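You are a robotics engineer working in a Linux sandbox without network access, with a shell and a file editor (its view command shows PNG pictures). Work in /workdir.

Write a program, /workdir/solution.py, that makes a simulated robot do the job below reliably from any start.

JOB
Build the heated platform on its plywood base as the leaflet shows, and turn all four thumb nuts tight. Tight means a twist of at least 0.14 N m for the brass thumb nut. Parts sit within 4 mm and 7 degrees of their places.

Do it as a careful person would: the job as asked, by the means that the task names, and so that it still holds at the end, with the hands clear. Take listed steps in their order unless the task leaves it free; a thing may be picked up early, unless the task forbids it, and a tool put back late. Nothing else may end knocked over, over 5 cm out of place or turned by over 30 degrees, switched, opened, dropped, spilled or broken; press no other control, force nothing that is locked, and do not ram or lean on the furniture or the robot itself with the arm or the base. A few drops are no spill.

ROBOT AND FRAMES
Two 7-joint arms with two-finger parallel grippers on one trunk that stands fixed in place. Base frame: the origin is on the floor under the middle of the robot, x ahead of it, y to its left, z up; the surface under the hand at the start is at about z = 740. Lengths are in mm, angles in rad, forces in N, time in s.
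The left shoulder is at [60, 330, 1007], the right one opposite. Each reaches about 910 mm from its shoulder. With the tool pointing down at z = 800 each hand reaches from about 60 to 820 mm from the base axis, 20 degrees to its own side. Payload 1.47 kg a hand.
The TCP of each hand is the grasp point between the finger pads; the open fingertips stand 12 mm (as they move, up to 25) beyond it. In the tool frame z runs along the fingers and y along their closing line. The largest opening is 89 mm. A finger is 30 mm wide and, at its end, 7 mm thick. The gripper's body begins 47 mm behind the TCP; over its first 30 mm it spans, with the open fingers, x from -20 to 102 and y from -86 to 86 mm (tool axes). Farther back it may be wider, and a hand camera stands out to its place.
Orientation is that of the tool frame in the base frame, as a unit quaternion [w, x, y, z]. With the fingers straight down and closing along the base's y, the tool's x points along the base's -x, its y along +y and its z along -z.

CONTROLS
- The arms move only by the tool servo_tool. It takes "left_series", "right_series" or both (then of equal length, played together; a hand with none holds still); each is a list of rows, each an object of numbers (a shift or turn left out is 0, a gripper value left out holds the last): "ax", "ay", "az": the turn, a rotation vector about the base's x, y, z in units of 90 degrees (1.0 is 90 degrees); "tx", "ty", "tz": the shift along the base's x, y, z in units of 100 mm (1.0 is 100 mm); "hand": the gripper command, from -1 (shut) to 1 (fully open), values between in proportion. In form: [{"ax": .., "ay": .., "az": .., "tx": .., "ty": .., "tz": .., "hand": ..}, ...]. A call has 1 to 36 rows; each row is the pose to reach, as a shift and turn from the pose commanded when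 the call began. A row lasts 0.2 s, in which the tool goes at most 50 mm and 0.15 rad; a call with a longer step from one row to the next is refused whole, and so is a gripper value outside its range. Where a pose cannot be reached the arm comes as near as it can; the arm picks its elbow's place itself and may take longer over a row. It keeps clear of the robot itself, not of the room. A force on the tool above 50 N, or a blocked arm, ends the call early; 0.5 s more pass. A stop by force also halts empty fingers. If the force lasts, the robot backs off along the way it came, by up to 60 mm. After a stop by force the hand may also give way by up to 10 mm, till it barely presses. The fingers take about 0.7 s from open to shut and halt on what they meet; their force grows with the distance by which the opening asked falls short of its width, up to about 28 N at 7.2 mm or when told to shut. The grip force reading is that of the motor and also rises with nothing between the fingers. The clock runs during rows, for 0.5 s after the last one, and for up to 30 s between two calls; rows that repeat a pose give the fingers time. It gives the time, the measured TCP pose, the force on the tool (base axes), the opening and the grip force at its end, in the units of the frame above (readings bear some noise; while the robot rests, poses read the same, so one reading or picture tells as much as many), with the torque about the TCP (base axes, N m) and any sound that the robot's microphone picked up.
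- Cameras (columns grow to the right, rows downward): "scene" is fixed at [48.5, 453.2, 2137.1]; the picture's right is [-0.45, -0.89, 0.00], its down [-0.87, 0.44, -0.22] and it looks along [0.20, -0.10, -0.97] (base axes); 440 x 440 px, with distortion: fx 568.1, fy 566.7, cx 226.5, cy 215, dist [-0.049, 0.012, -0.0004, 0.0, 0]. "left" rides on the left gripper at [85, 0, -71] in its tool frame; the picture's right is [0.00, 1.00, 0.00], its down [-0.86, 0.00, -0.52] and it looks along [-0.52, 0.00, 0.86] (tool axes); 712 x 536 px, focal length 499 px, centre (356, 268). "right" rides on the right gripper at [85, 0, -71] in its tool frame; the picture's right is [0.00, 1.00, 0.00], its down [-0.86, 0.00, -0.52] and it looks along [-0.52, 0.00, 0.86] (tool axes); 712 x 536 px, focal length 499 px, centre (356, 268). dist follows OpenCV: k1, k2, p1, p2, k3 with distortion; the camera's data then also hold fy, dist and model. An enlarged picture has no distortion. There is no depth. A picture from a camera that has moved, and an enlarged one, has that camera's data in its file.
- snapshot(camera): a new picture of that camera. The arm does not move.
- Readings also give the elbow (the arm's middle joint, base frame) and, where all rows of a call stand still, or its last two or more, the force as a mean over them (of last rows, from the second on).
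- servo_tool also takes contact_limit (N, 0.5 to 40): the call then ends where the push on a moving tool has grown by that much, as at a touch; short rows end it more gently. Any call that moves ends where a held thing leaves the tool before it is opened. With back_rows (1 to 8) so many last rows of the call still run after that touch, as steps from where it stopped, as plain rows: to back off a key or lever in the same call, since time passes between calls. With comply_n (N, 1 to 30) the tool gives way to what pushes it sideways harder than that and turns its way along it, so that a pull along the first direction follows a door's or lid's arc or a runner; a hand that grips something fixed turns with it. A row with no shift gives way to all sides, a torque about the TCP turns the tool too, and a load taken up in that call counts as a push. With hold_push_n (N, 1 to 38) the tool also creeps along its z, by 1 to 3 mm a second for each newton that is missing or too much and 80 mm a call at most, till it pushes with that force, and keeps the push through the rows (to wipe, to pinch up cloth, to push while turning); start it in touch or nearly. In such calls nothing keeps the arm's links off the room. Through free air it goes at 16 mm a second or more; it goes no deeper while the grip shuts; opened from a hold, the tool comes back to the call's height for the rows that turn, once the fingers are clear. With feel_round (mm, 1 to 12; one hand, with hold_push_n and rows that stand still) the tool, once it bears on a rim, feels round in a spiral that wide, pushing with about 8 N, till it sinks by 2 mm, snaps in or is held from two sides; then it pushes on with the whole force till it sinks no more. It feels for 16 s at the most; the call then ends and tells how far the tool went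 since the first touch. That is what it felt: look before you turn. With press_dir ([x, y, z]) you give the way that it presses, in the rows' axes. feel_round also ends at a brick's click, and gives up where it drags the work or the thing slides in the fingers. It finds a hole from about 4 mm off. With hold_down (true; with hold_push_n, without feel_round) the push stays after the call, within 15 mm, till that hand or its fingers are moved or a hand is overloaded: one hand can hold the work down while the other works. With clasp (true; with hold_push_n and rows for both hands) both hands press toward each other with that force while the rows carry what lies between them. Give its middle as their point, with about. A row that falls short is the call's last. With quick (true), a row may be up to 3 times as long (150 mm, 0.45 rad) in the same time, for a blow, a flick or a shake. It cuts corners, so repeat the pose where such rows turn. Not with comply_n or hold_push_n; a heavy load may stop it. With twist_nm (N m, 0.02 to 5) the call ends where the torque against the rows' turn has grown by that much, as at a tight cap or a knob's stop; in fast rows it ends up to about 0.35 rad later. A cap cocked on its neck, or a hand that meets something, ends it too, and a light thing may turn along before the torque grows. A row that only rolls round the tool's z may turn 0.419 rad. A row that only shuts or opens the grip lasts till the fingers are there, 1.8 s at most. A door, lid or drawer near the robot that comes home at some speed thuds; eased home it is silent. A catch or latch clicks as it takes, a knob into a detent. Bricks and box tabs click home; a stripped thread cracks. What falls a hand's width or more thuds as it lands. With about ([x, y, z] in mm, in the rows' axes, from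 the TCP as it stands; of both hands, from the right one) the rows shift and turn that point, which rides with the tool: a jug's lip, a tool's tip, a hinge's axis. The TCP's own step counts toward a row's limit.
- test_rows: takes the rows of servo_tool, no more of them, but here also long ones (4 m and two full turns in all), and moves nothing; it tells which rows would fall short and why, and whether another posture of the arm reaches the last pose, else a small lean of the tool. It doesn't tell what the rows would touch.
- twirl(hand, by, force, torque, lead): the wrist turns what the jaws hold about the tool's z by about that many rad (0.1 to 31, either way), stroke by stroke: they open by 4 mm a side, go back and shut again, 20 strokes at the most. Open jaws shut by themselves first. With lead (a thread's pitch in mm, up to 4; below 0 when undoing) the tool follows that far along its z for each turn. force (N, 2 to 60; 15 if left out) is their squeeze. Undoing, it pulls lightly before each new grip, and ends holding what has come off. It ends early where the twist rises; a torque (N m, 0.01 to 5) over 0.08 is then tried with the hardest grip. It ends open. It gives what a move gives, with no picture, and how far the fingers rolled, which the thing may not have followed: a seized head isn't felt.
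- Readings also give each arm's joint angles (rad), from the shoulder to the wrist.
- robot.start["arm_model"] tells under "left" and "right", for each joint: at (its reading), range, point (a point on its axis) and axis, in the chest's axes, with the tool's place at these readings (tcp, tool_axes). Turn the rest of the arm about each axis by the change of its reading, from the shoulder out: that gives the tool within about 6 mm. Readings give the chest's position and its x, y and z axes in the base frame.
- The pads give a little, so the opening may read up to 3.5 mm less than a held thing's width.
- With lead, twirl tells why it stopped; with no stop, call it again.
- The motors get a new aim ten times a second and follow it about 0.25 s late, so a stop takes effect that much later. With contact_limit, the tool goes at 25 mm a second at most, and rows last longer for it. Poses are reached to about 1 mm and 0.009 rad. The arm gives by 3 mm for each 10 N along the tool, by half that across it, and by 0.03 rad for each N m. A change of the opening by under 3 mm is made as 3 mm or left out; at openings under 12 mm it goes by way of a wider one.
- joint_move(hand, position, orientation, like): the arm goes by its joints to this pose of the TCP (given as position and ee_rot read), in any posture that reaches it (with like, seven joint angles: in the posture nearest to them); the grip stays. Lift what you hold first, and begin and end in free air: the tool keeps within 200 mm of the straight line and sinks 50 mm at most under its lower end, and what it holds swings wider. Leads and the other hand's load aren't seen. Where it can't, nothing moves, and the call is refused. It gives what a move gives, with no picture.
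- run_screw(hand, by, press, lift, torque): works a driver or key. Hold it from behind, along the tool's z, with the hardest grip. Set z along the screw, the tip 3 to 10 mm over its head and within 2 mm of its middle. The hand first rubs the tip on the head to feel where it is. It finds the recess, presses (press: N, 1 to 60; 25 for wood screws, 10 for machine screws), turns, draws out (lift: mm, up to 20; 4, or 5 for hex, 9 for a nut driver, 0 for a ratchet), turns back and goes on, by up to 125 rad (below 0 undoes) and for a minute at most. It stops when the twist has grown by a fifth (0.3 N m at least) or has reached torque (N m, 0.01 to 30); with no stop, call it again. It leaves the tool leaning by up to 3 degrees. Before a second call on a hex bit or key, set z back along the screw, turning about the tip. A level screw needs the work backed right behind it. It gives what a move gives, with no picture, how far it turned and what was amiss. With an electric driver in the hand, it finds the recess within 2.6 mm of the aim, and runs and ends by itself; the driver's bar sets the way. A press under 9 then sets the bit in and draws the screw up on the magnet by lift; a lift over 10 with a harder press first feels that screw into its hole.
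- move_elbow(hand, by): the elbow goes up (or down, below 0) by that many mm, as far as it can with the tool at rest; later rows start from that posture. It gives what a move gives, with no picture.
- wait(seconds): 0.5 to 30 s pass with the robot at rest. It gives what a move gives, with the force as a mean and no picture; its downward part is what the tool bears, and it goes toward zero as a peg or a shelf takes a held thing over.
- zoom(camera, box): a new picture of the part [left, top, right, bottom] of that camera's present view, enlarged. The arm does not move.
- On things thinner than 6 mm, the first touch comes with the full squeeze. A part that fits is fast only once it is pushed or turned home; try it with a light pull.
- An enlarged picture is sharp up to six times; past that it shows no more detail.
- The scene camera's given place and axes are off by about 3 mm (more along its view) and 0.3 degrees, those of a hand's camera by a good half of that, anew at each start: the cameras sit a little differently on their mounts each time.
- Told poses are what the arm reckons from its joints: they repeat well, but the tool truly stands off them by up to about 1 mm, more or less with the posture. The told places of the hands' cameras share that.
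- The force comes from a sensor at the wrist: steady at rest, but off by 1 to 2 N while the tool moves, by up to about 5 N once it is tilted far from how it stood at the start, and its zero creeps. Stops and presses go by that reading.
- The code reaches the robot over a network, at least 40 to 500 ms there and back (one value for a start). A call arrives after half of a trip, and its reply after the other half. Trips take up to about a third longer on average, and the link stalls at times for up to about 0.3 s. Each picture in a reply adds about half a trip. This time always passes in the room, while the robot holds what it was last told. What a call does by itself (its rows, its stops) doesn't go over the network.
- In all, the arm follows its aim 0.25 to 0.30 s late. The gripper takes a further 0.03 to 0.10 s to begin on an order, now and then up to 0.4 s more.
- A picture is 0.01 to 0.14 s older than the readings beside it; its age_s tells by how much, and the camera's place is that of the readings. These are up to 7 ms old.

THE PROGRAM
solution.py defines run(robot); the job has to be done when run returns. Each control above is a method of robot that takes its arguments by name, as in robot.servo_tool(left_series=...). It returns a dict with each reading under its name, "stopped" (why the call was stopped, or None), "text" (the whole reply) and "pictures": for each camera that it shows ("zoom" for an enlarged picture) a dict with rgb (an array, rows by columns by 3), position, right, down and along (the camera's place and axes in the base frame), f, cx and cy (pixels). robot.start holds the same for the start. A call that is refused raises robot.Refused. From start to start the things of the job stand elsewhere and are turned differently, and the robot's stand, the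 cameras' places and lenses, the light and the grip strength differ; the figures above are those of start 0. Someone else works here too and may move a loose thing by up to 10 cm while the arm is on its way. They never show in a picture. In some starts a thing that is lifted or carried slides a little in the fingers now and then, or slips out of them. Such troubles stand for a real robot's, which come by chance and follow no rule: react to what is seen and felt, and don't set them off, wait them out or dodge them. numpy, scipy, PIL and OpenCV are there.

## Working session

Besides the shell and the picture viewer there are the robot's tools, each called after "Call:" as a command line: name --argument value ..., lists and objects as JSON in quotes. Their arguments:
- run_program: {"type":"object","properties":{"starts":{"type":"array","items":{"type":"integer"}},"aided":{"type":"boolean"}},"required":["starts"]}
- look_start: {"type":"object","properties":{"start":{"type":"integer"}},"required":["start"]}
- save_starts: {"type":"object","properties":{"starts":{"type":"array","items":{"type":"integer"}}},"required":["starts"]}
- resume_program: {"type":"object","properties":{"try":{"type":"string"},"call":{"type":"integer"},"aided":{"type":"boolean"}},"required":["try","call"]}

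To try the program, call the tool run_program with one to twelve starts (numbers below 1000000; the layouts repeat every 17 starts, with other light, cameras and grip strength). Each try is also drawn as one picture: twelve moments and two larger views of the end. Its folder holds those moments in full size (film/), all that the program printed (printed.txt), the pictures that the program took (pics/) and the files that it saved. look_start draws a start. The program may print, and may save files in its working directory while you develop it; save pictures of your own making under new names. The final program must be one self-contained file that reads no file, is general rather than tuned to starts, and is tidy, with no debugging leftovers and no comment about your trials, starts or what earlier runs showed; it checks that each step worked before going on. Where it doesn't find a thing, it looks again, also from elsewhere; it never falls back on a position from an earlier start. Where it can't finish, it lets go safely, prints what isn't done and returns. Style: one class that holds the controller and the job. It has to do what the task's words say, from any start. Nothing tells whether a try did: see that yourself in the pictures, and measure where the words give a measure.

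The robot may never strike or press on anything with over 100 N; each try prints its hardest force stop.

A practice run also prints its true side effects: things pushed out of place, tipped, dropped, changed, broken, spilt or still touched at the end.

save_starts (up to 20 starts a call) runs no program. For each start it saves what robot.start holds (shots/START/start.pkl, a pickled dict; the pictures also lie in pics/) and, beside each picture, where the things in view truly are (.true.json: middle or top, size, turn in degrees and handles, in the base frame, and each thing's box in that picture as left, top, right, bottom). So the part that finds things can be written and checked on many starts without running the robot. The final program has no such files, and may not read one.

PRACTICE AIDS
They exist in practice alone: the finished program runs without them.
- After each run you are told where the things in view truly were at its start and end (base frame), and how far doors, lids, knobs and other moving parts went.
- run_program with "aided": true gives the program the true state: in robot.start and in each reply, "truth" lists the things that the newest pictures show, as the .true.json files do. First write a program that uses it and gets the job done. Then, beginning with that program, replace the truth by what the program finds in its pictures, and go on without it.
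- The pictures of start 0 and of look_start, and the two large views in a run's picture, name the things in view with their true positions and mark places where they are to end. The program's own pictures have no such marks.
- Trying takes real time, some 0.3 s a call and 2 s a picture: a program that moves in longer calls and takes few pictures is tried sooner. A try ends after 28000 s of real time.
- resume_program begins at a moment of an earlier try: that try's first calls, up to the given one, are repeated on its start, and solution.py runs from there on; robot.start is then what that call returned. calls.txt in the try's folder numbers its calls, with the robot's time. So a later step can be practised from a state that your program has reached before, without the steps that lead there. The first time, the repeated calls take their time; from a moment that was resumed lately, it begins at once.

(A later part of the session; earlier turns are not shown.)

Call:
run_program --starts '[0,3,4,8]' --aided true

```text
start 0: the program ran to its end; ended at 264 s after 56 calls; force stops 0; side effects: none; picture: runs/010_start0/film.png
truly, at the start (base frame, mm): platform wall middle [531.0, 552.0, 767.0], turned -90.0 degrees; clamp bar middle [304.0, 407.0, 755.0], turned -72.0 degrees; idler roller middle [408.0, 455.0, 769.0], turned -90.0 degrees; platform wall middle [531.0, 28.0, 767.0], turned -90.0 degrees; clamp bar middle [285.0, 214.0, 755.0], turned -90.0 degrees; geared roller middle [413.0, 125.0, 769.0], turned -90.0 degrees; nylon spacer middle [357.0, 628.0, 761.0], turned 17.0 degrees; bearing block middle [505.0, 521.0, 761.0], turned 44.0 degrees; nylon spacer middle [310.0, 591.0, 761.0], turned 28.0 degrees; bearing block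 middle [355.0, 665.0, 761.0], turned -53.0 degrees; nylon spacer middle [308.0, 637.0, 761.0], turned -30.0 degrees; bearing block middle [411.0, 678.0, 761.0], turned 46.0 degrees; nylon spacer middle [381.0, 513.0, 761.0], turned 33.0 degrees; bearing block middle [327.0, 491.0, 761.0], turned -133.0 degrees; platform heater middle [439.0, 600.0, 768.0], turned -90.0 degrees; roller motor middle [291.0, -90.0, 765.0], turned -147.0 degrees
truly, at the end (base frame, mm): platform wall middle [531.0, 552.0, 767.0], turned -90.0 degrees; clamp bar middle [304.0, 407.0, 755.0], turned -72.0 degrees; idler roller middle [408.0, 455.0, 769.0], turned -90.0 degrees; platform wall middle [531.0, 28.0, 767.0], turned -90.0 degrees; clamp bar middle [285.0, 214.0, 755.0], turned -90.0 degrees; geared roller middle [413.0, 125.0, 769.0], turned -90.0 degrees; bearing block middle [505.0, 521.0, 761.0], turned 44.0 degrees; nylon spacer middle [469.0, 257.0, 771.0], turned -74.0 degrees; nylon spacer middle [469.0, 349.0, 771.0], turned -12.0 degrees; platform heater middle [439.0, 600.0, 768.0], turned -90.0 degrees; roller motor middle [291.0, -90.0, 765.0], turned -147.0 degrees; brass thumb nut middle [300.0, 105.0, 756.0], turned -8.0 degrees; brass thumb nut middle [469.0, 349.0, 800.0], turned -61.0 degrees; brass thumb nut middle [365.0, 36.0, 756.0], turned -123.0 degrees; brass thumb nut middle [495.0, 26.0, 756.0], turned -86.0 degrees; platform kit board middle [403.0, 290.0, 756.0], turned -90.0 degrees
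/workdir/runs/010_start0 0
[10 21s] survey missing [] base [422.81 302.44 758.64] r[ -0.    -0.   -89.99] real 52

start 3: the program ran to its end; ended at 361 s after 151 calls; force stops 0; side effects: none; picture: runs/010_start3/film.png
truly, at the start (base frame, mm): platform wall middle [631.0, 652.0, 767.0], turned -90.0 degrees; clamp bar middle [399.0, 500.0, 755.0], turned -107.0 degrees; idler roller middle [508.0, 555.0, 769.0], turned -90.0 degrees; platform wall middle [631.0, 128.0, 767.0], turned -90.0 degrees; clamp bar middle [385.0, 314.0, 755.0], turned -90.0 degrees; geared roller middle [514.0, 225.0, 769.0], turned -90.0 degrees; nylon spacer middle [493.0, 587.0, 761.0], turned 123.0 degrees; bearing block middle [553.0, 607.0, 761.0], turned -2.0 degrees; nylon spacer middle [505.0, 777.0, 761.0], turned -157.0 degrees; bearing block middle [451.0, 760.0, 761.0], turned -44.0 degrees; nylon spacer middle [433.0, 617.0, 761.0], turned 165.0 degrees; bearing block middle [423.0, 675.0, 761.0], turned -120.0 degrees; nylon spacer middle [446.0, 721.0, 761.0], turned 39.0 degrees; bearing block middle [393.0, 625.0, 761.0], turned 0.0 degrees; platform heater middle [539.0, 700.0, 768.0], turned -90.0 degrees; roller motor middle [563.0, 96.0, 765.0], turned 77.0 degrees
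truly, at the end (base frame, mm): platform wall middle [585.0, 404.0, 767.0], turned -89.0 degrees; clamp bar middle [399.0, 500.0, 755.0], turned -107.0 degrees; idler roller middle [508.0, 555.0, 769.0], turned -90.0 degrees; platform wall middle [461.0, 403.0, 767.0], turned -89.0 degrees; clamp bar middle [385.0, 314.0, 755.0], turned -90.0 degrees; geared roller middle [514.0, 225.0, 769.0], turned -90.0 degrees; nylon spacer middle [493.0, 587.0, 761.0], turned 123.0 degrees; bearing block middle [481.0, 146.0, 761.0], turned -89.0 degrees; nylon spacer middle [505.0, 777.0, 761.0], turned -157.0 degrees; bearing block middle [451.0, 760.0, 761.0], turned -44.0 degrees; nylon spacer middle [433.0, 617.0, 761.0], turned 165.0 degrees; bearing block middle [586.0, 332.0, 776.0], turned -89.0 degrees; nylon spacer middle [446.0, 721.0, 761.0], turned 39.0 degrees; bearing block middle [584.0, 476.0, 776.0], turned -89.0 degrees; platform heater middle [539.0, 700.0, 768.0], turned -90.0 degrees; roller motor middle [563.0, 96.0, 765.0], turned 77.0 degrees
/workdir/runs/010_start3 3
[10 23s] survey missing [] base [522.96 403.38 758.68] r[ -0.    -0.   -89.83] real 56
[25 59s] TROUBLE wall it did not stay in its seat
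wall: it did not stay in its seat
[106 267s] TROUBLE bearing block it does not go in
bearing block: it does not go in

start 4: the program ran to its end; ended at 656 s after 161 calls; force stops 2, the hardest at 52 N; side effects: none; picture: runs/010_start4/film.png
truly, at the start (base frame, mm): platform wall middle [581.0, 552.0, 767.0], turned -90.0 degrees; clamp bar middle [323.0, 426.0, 755.0], turned -60.0 degrees; idler roller middle [458.0, 455.0, 769.0], turned -90.0 degrees; platform wall middle [581.0, 28.0, 767.0], turned -90.0 degrees; clamp bar middle [323.0, 133.0, 755.0], turned 102.0 degrees; geared roller middle [464.0, 125.0, 769.0], turned -90.0 degrees; nylon spacer middle [356.0, 671.0, 761.0], turned 146.0 degrees; bearing block middle [556.0, 478.0, 761.0], turned -72.0 degrees; nylon spacer middle [417.0, 590.0, 761.0], turned -96.0 degrees; bearing block middle [486.0, 517.0, 761.0], turned 108.0 degrees; nylon spacer middle [378.0, 519.0, 761.0], turned 29.0 degrees; bearing block middle [436.0, 484.0, 761.0], turned 178.0 degrees; nylon spacer middle [412.0, 513.0, 761.0], turned 104.0 degrees; bearing block middle [343.0, 525.0, 761.0], turned 0.0 degrees; platform heater middle [489.0, 600.0, 768.0], turned -90.0 degrees; roller motor middle [518.0, -41.0, 765.0], turned -116.0 degrees
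truly, at the end (base frame, mm): platform wall middle [572.0, 267.0, 767.0], turned -96.0 degrees; clamp bar middle [470.0, 28.0, 772.0], turned -102.0 degrees; idler roller middle [440.0, 183.0, 769.0], turned -96.0 degrees; platform wall middle [521.0, -254.0, 767.0], turned -96.0 degrees; clamp bar middle [274.0, -125.0, 755.0], turned 96.0 degrees; geared roller middle [413.0, -146.0, 769.0], turned -96.0 degrees; nylon spacer middle [360.0, 408.0, 761.0], turned 140.0 degrees; bearing block middle [540.0, 196.0, 761.0], turned -78.0 degrees; nylon spacer middle [413.0, 321.0, 761.0], turned -102.0 degrees; bearing block middle [474.0, 242.0, 761.0], turned 103.0 degrees; nylon spacer middle [367.0, 254.0, 761.0], turned 24.0 degrees; bearing block middle [421.0, 214.0, 761.0], turned 172.0 degrees; nylon spacer middle [400.0, 245.0, 761.0], turned 98.0 degrees; bearing block middle [333.0, 264.0, 761.0], turned -6.0 degrees; platform heater middle [425.0, 38.0, 776.0], turned -102.0 degrees; roller motor middle [449.0, -70.0, 778.0], turned -102.0 degrees
/workdir/runs/010_start4 4
[10 22s] survey missing [] base [473.77 302.04 758.5 ] r[ -0.    -0.   -90.05] real 55
[43 77s] TROUBLE motor it did not stay in its seat
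motor: it did not stay in its seat
[49 88s] TROUBLE motor the fingers did not close on it
motor: the fingers did not close on it
[121 366s] TROUBLE thumb nut it did not stay in its seat
thumb nut: it did not stay in its seat
[140 622s] TROUBLE thumb nut it did not stay in its seat
thumb nut: it did not stay in its seat
[148 634s] TROUBLE thumb nut the base is not where it was
thumb nut: the base is not where it was
thumb nut: the left hand did not get there
thumb nut: the left hand did not get there
[160 652s] INSTALL thumb nut [-46.   46.   19.6] False 458s real 1429

start 8: the program ran to its end; ended at 458 s after 193 calls; force stops 0; side effects: none; picture: runs/010_start8/film.png
truly, at the start (base frame, mm): platform wall middle [631.0, 452.0, 767.0], turned -90.0 degrees; clamp bar middle [402.0, 304.0, 755.0], turned 63.0 degrees; idler roller middle [508.0, 355.0, 769.0], turned -90.0 degrees; platform wall middle [631.0, -72.0, 767.0], turned -90.0 degrees; clamp bar middle [381.0, 94.0, 755.0], turned 35.0 degrees; geared roller middle [513.0, 25.0, 769.0], turned -90.0 degrees; nylon spacer middle [435.0, 563.0, 761.0], turned -177.0 degrees; bearing block middle [572.0, 389.0, 761.0], turned -179.0 degrees; nylon spacer middle [474.0, 575.0, 761.0], turned -44.0 degrees; bearing block middle [488.0, 410.0, 761.0], turned -154.0 degrees; nylon spacer middle [403.0, 568.0, 761.0], turned 171.0 degrees; bearing block middle [453.0, 425.0, 761.0], turned -96.0 degrees; nylon spacer middle [409.0, 488.0, 761.0], turned 28.0 degrees; bearing block middle [450.0, 527.0, 761.0], turned -105.0 degrees; platform heater middle [539.0, 500.0, 768.0], turned -90.0 degrees; roller motor middle [547.0, -96.0, 765.0], turned -64.0 degrees
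truly, at the end (base frame, mm): platform wall middle [461.0, 203.0, 767.0], turned -90.0 degrees; clamp bar middle [402.0, 304.0, 755.0], turned 63.0 degrees; geared roller middle [514.0, 25.0, 769.0], turned -90.0 degrees; nylon spacer middle [435.0, 563.0, 761.0], turned -177.0 degrees; bearing block middle [462.0, 131.0, 776.0], turned 90.0 degrees; nylon spacer middle [474.0, 575.0, 761.0], turned -44.0 degrees; nylon spacer middle [403.0, 568.0, 761.0], turned 171.0 degrees; bearing block middle [450.0, 527.0, 761.0], turned -105.0 degrees; platform heater middle [539.0, 500.0, 768.0], turned -90.0 degrees; roller motor middle [409.0, -45.0, 765.0], turned -89.0 degrees; brass thumb nut middle [458.0, -104.0, 756.0], turned 67.0 degrees; brass thumb nut middle [454.0, -171.0, 756.0], turned 82.0 degrees; brass thumb nut middle [393.0, -115.0, 756.0], turned 166.0 degrees
/workdir/runs/010_start8 8
[10 22s] survey missing [] base [523.04 202.82 758.92] r[ -0.     0.   -89.89] real 61
[88 211s] TROUBLE motor it did not stay in its seat
motor: it did not stay in its seat
[132 313s] TROUBLE motor it does not go in
motor: it does not go in
[184 437s] TROUBLE motor it does not go in
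motor: it does not go in
[192 453s] INSTALL motor [101.6  38.    0. ] False 272s real 1287
```

```bash
cd /workdir; cut -c1-330 runs/010_start0/log.txt
```

```text
[1 6s]      l 17r [  73.17 -130.18   -4.6 ] h9.00  6.2s -> [259.7 579.9 999.7] F [0. 0. 0.] T [-0.01  0.    0.  ] o 88.8 0.1 
[2 10s]      r 14r [ 29.7  -76.54 -78.9 ] h1.00  3.4s -> [419.6 -46.4 985.4] F [-0.1  0.4  0. ] T [-0.05 -0.03 -0.01] o 88.8 0.0 
[4 14s]      r 20r [-159.76 -533.84   14.75] h9.00  4.8s -> [ 259.6 -579.9  999.5] F [0.  0.6 0.1] T [-0.1  -0.01 -0.01] o 88.8 0.1 
[5 16s]      l 7r [160.27   4.2  -14.75] h1.00  2.1s -> [420.5 583.8 985.4] F [-0.3  0.   0.8] T [-0.03 -0.04 -0.02] o 88.8 0.0 
[7 19s]      l 7r [  -0.18 -214.87   -0.11] h1.00  2.2s -> [420.1 368.6 985.2] F [-0.4  0.2  0.8] T [-0.07 -0.06 -0.02] o 88.8 0.1 
[9 21s]      l 7r [  -0.03 -214.84   -0.03] h1.00  2.2s -> [420.1 154.2 985.5] F [-0.2  0.3  0.8] T [-0.07 -0.03 -0.02] o 88.8 0.0 
[10 21s] survey missing [] base [422.81 302.44 758.64] r[ -0.    -0.   -89.99] real 52
[10 21s] STATE saved
[10 21s]  choose spacer [380.8  512.92 759.66] direct left cost 2.2 w 16 open [26.0, 22.0] tool [ 0.    0.   18.93] r[127.28 127.28   0.  ] tilts [0, 0] 0.8cpu
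[11 42s]      l 11r [ -39.22  358.72 -166.6 ] h-0.41  20.9s -> [380.1 513.8 818.7] F [0.1 0.2 0.1] T [-0.02  0.02 -0.01] o 25.6 0.1 
[12 42s]   inspect spacer [381.36 512.89 760.07] r[0.01 0.03 0.01] d[ 0.56 -0.03  0.41] r[-0.02  0.03  0.01] [1.] truth nylon spacer [-0.36  0.11  0.93] yaw 33.0 tilt 0
[13 44s]      l 9r [  0.72  -0.2  -39.61] h9.00 {'contact_limit': 7} 2.6s -> [381.3 512.6 779.2] F [-0.1  0.1 -0.1] T [-0.02 -0.02  0.  ] o 25.6 0.0 
[14 45s]      l 1r [0. 0. 0.] h-1.00  1.0s -> [381.1 512.4 779.2] F [0.  0.1 0.1] T [-0.02  0.    0.01] o 16.0 27.8 
[15 47s]      l 3r [ 0.  0. 12.] h9.00 {'contact_limit': 15} 1.3s -> [381.4 513.2 790.9] F [ 0.  -0.1  0. ] T [ 0.    0.   -0.01] o 16.0 27.8 
[16 49s]      l 9r [  87.43 -164.43   57.13] h9.00  2.4s -> [468.7 348.1 847.8] F [ 0.1  0.2 -0.2] T [-0.02  0.    0.  ] o 16.0 28.1 
[18 49s]   measure hold d[-0.12 -0.13 -0.77] r[-0.29  0.18  0.  ] base d[0.11 0.49 1.42] r[-0.03  0.06 -0.02] [0.98 0.98 0.98 0.95] in base [-44.94  45.75  69.46] r[  0.55  -0.49 116.06] truth nylon spacer [-0.75  1.09  0.56] yaw -12.0 tilt 1
[19 51s]      l 2r [ 0.3   0.8  -8.72] h9.00  1.6s -> [469.3 349.  838.9] F [-0.1 -0.1  0. ] T [0.02 0.   0.  ] o 16.0 27.5 
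[20 56s]      l 22r [ -0.04   0.03 -51.12] h9.00 {'contact_limit': 5} 5.1s -> [469.3 349.5 788.6] F [-0.2 -0.3  1.3] T [0.04 0.03 0.  ] o 16.0 27.8 
[20 56s]   lower left -0.74 d[ 0.21  0.32 -0.74] r[-0.11  0.16 -0.03]
[22 56s]   measure hold d[ 0.16  0.05 -0.1 ] r[-0.12  0.06  0.  ] base d[ 0.04  0.24 -0.48] r[ 0.09 -0.14  0.03] [0.91 0.9  0.9  1.  ] in base [-46.21  46.15  10.66] r[ -0.22   0.14 115.84] truth nylon spacer [-0.08  0.62  0.65] yaw -12.0 tilt 0
[22 56s]   fits True d[ 0.15  0.21 -0.34] r[-0.08  0.19  0.  ]
[23 57s]      l 1r [0. 0. 0.] h-0.50  1.6s -> [469.  349.4 788.4] F [ 0.  -0.2  0.2] T [0.04 0.   0.  ] o 22.1 0.1 
[24 59s]      l 3r [ 0.17  0.22 40.  ] h9.00  1.2s -> [468.7 349.4 828.1] F [0.1 0.  0. ] T [ 0.01  0.01 -0.01] o 22.1 0.1 
[25 59s]   inspect spacer [468.9  349.51 770.59] r[-0.01  0.14 26.01] d[-0.18  0.13  0.24] r[-0.01 -0.    0.02] [0.96] truth nylon spacer [0.1  0.49 0.41] yaw -12.0 tilt 0
[25 59s]   fits True d[-0.03  0.34 -0.1 ] r[-0.1   0.21  0.  ]
[25 59s] INSTALL spacer [-46.  46.  11.] True 38s real 92
[25 59s] STATE saved
[25 59s]  choose spacer [309.53 590.5  759.67] direct left cost 2.2 w 16 open [26.0, 22.0] tool [ 0.    0.   18.93] r[127.28 127.28   0.  ] tilts [0, 0] 0.8cpu
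[26 62s]      l 10r [-159.72  241.12   -9.54] h-0.41  3.8s -> [309.2 591.3 819.6] F [ 0.   0.2 -0.1] T [-0.02  0.    0.  ] o 26.0 0.1 
[27 62s]   inspect spacer [310.7  591.12 759.93] r[-0.03  0.07 -0.02] d[1.17 0.62 0.26] r[-0.01  0.06 -0.02] [1.] truth nylon spacer [-0.7  -0.12  1.07] yaw 28.0 tilt 0
[28 65s]      l 9r [  1.24   0.47 -39.92] h9.00 {'contact_limit': 7} 2.7s -> [310.9 590.9 779. ] F [0. 0. 0.] T [-0.01 -0.01  0.  ] o 26.0 0.1 
[29 66s]      l 1r [0. 0. 0.] h-1.00  1.2s -> [310.9 590.8 779. ] F [0.1 0.1 0. ] T [-0.02  0.01  0.  ] o 15.1 27.9 
[30 68s]      l 3r [ 0.  0. 12.] h9.00 {'contact_limit': 15} 1.2s -> [310.6 590.5 791.2] F [ 0.   0.  -0.1] T [0. 0. 0.] o 15.1 27.3 
[31 71s]      l 15r [ 158.21 -333.98   57.23] h9.00  3.7s -> [468.8 256.5 848.7] F [-0.2  0.1  0. ] T [-0.02 -0.03  0.  ] o 15.1 27.5 
[33 71s]   measure hold d[ 0.14 -0.05 -1.08] r[-0.02  0.11  0.  ] base d[ 0.08 -0.44  0.25] r[-0.13  0.15  0.  ] [0.95 0.95 0.94 0.9 ] in base [46.02 45.79 70.89] r[ 0.54 -0.29 81.8 ] truth nylon spacer [0.06 1.19 0.3 ] yaw -73.0 tilt 1
[34 73s]      l 2r [ 0.19 -0.55 -9.38] h9.00  1.5s -> [469.5 256.2 839. ] F [ 0.  -0.1  0.1] T [ 0.02 -0.01  0.01] o 15.1 27.5 
[35 78s]      l 22r [ -0.07   0.05 -51.23] h9.00 {'contact_limit': 5} 5.0s -> [469.6 256.5 788.4] F [-0.6  0.5  3.2] T [0.02 0.01 0.  ] o 15.1 28.1 
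[35 78s]   lower left -0.42 d[ 0.49  0.01 -0.42] r[ 0.03  0.23 -0.3 ]
[37 78s]   measure hold d[-0.03  0.02  0.  ] r[-0.04 -0.24 -0.  ] base d[-0.15  0.05 -0.08] r[0.08 0.04 0.01] [0.89 0.89 0.88 0.86] in base [46.06 46.57 10.76] r[-0.38 -0.09 81.41] truth nylon spacer [0.5  0.26 0.6 ] yaw -73.0 tilt 0
[37 78s]   fits True d[ 0.57 -0.06 -0.24] r[-0.29  0.22  0.  ]
[38 80s]      l 1r [0. 0. 0.] h-0.50  2.2s -> [469.6 256.2 787.6] F [0.  0.1 0.1] T [-0.01  0.    0.  ] o 22.1 0.1 
[39 81s]      l 3r [ 0.07  0.12 40.  ] h9.00  1.2s -> [469.2 256.3 827. ] F [ 0.1 -0.1 -0.2] T [0.01 0.02 0.  ] o 22.1 0.0 
[40 81s]   inspect spacer [469.42 256.72 770.54] r[-0.26  0.26 -8.57] d[-0.09 -0.02  0.14] r[ 0.04 -0.02 -0.06] [0.94] truth nylon spacer [0.58 0.28 0.46] yaw -73.0 tilt 0
[40 81s]   fits True d[ 0.49 -0.08 -0.1 ] r[-0.25  0.17  0.  ]
[40 81s] INSTALL spacer [46. 46. 11.] True 22s real 123
[40 81s] STATE saved
[40 81s]  choose thumb nut [447.83  62.2  756.67] direct left cost 2.8 w 22 open [32.0, 28.0] tool [ 0.    0.   18.35] r[127.28 127.28   0.  ] tilts [0, 0] 0.5cpu
[41 84s]      l 7r [ -21.35 -194.39  -12.6 ] h-0.28  2.9s -> [447.3  62.  815. ] F [0.2 0.  0.2] T [0.   0.03 0.  ] o 31.9 0.1 
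[42 84s]   inspect thumb nut [447.86  62.23 756.73] r[-0.02  0.01 -0.  ] d[0.03 0.03 0.06] r[ 0.01  0.01 -0.  ] [0.76 0.75 0.29 0.29 0.34] no truth
[43 87s]      l 9r [  0.12   0.05 -39.94] h9.00 {'contact_limit': 7} 2.8s -> [447.7  62.2 775.4] F [ 0.1 -0.1  0.1] T [0.02 0.02 0.  ] o 31.9 0.1 
[44 88s]      l 1r [0. 0. 0.] h-1.00  1.3s -> [447.4  62.1 775.3] F [-1.3 -0.1  2.6] T [0.04 0.08 0.01] o 20.8 28.4 
[45 89s]      l 3r [ 0.  0. 12.] h9.00 {'contact_limit': 15} 1.2s -> [448.3  62.5 787.1] F [ 0.1  0.  -0.3] T [-0.01  0.    0.  ] o 20.8 27.9 
[46 92s]      l 10r [ 21.11 286.55  57.63] h9.00  2.6s -> [468.9 349.1 844.8] F [ 0.  -0.1 -0.3] T [-0.01  0.    0.  ] o 20.8 28.6 
[48 92s]   measure hold d[-0.34  0.04 -0.03] r[-0.    0.03 -0.  ] base d[0.17 0.19 0.18] r[-0.01 -0.08 -0.03] [0.9  0.88 0.87 0.81] in base [-45.97  46.11  66.25] r[  0.05  -0.09 140.96] no truth
[49 94s]      l 2r [-0.16  0.3  -8.17] h9.00  1.6s -> [468.8 348.9 836. ] F [ 0.   0.1 -0.6] T [-0.02  0.01  0.  ] o 20.8 28.2 
[50 95s]      l 5r [  0.     0.04 -10.11] h9.00 {'contact_limit': 3} 1.6s -> [469.4 349.2 826.4] F [ 0.3 -0.3  0.1] T [-0.01  0.    0.01] o 20.8 28.0 
[50 95s]   lower left -1.15 d[ 0.59  0.07 -1.15] r[ 0.09 -0.15  0.09]
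[51 158s]      l twirl {'by': 31, 'force': 15, 'torque': 0.2, 'lead': 0.7} 63.0s -> [468.5 348.5 823.8] F [ 0.3 -0.4  0. ] T [0.07 0.05 0.  ] o 31.9 0.1 
[51 158s]        TEXT fingers rolled: 21.118 | strokes: 7
[52 227s]      l twirl {'by': 31, 'force': 15, 'torque': 0.2, 'lead': 0.7} 69.1s -> [468.1 348.8 822.5] F [ 0.2 -0.2  0.1] T [0.03 0.01 0.  ] o 31.9 0.1 
[52 227s]        TEXT fingers rolled: 18.5 | strokes: 7
[53 259s]      l twirl {'by': 31, 'force': 15, 'torque': 0.2, 'lead': 0.7} 31.9s -> [469.2 349.  821.7] F [ 0.1 -0.1  0.1] T [0.02 0.   0.  ] o 32.3 0.0 the twist at the wrist rose to the torque asked for
[53 259s]        TEXT fingers rolled: 3.176 | strokes: 4 | stopped: the twist at the wrist rose to the torque asked for
[54 260s]      l 3r [-0.5  0.2 40. ] h9.00  1.3s -> [468.3 349.2 861.9] F [0.2 0.  0.1] T [ 0.01  0.02 -0.01] o 32.3 0.1 
[55 260s]   inspect thumb nut [470.53 349.   803.18] r[  0.29  -0.83 -81.07] d[1.39 0.18 0.13] r[-0.   -0.01 -0.02] [0.75 0.31 0.31 0.44 0.28] no truth
[55 260s]   fits True d[1.45 0.03 1.68] r[-0.3  -0.77  0.  ]
[55 260s] INSTALL thumb nut [-46.   46.   41.6] True 179s real 495
[55 260s] STATE saved
[56 264s]      l 10r [-208.93  230.82  138.3 ] h9.00  3.4s -> [ 258.9  580.5 1000.1] F [ 0.2 -0.1  0.2] T [ 0.04  0.02 -0.01] o 32.3 0.1 
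```

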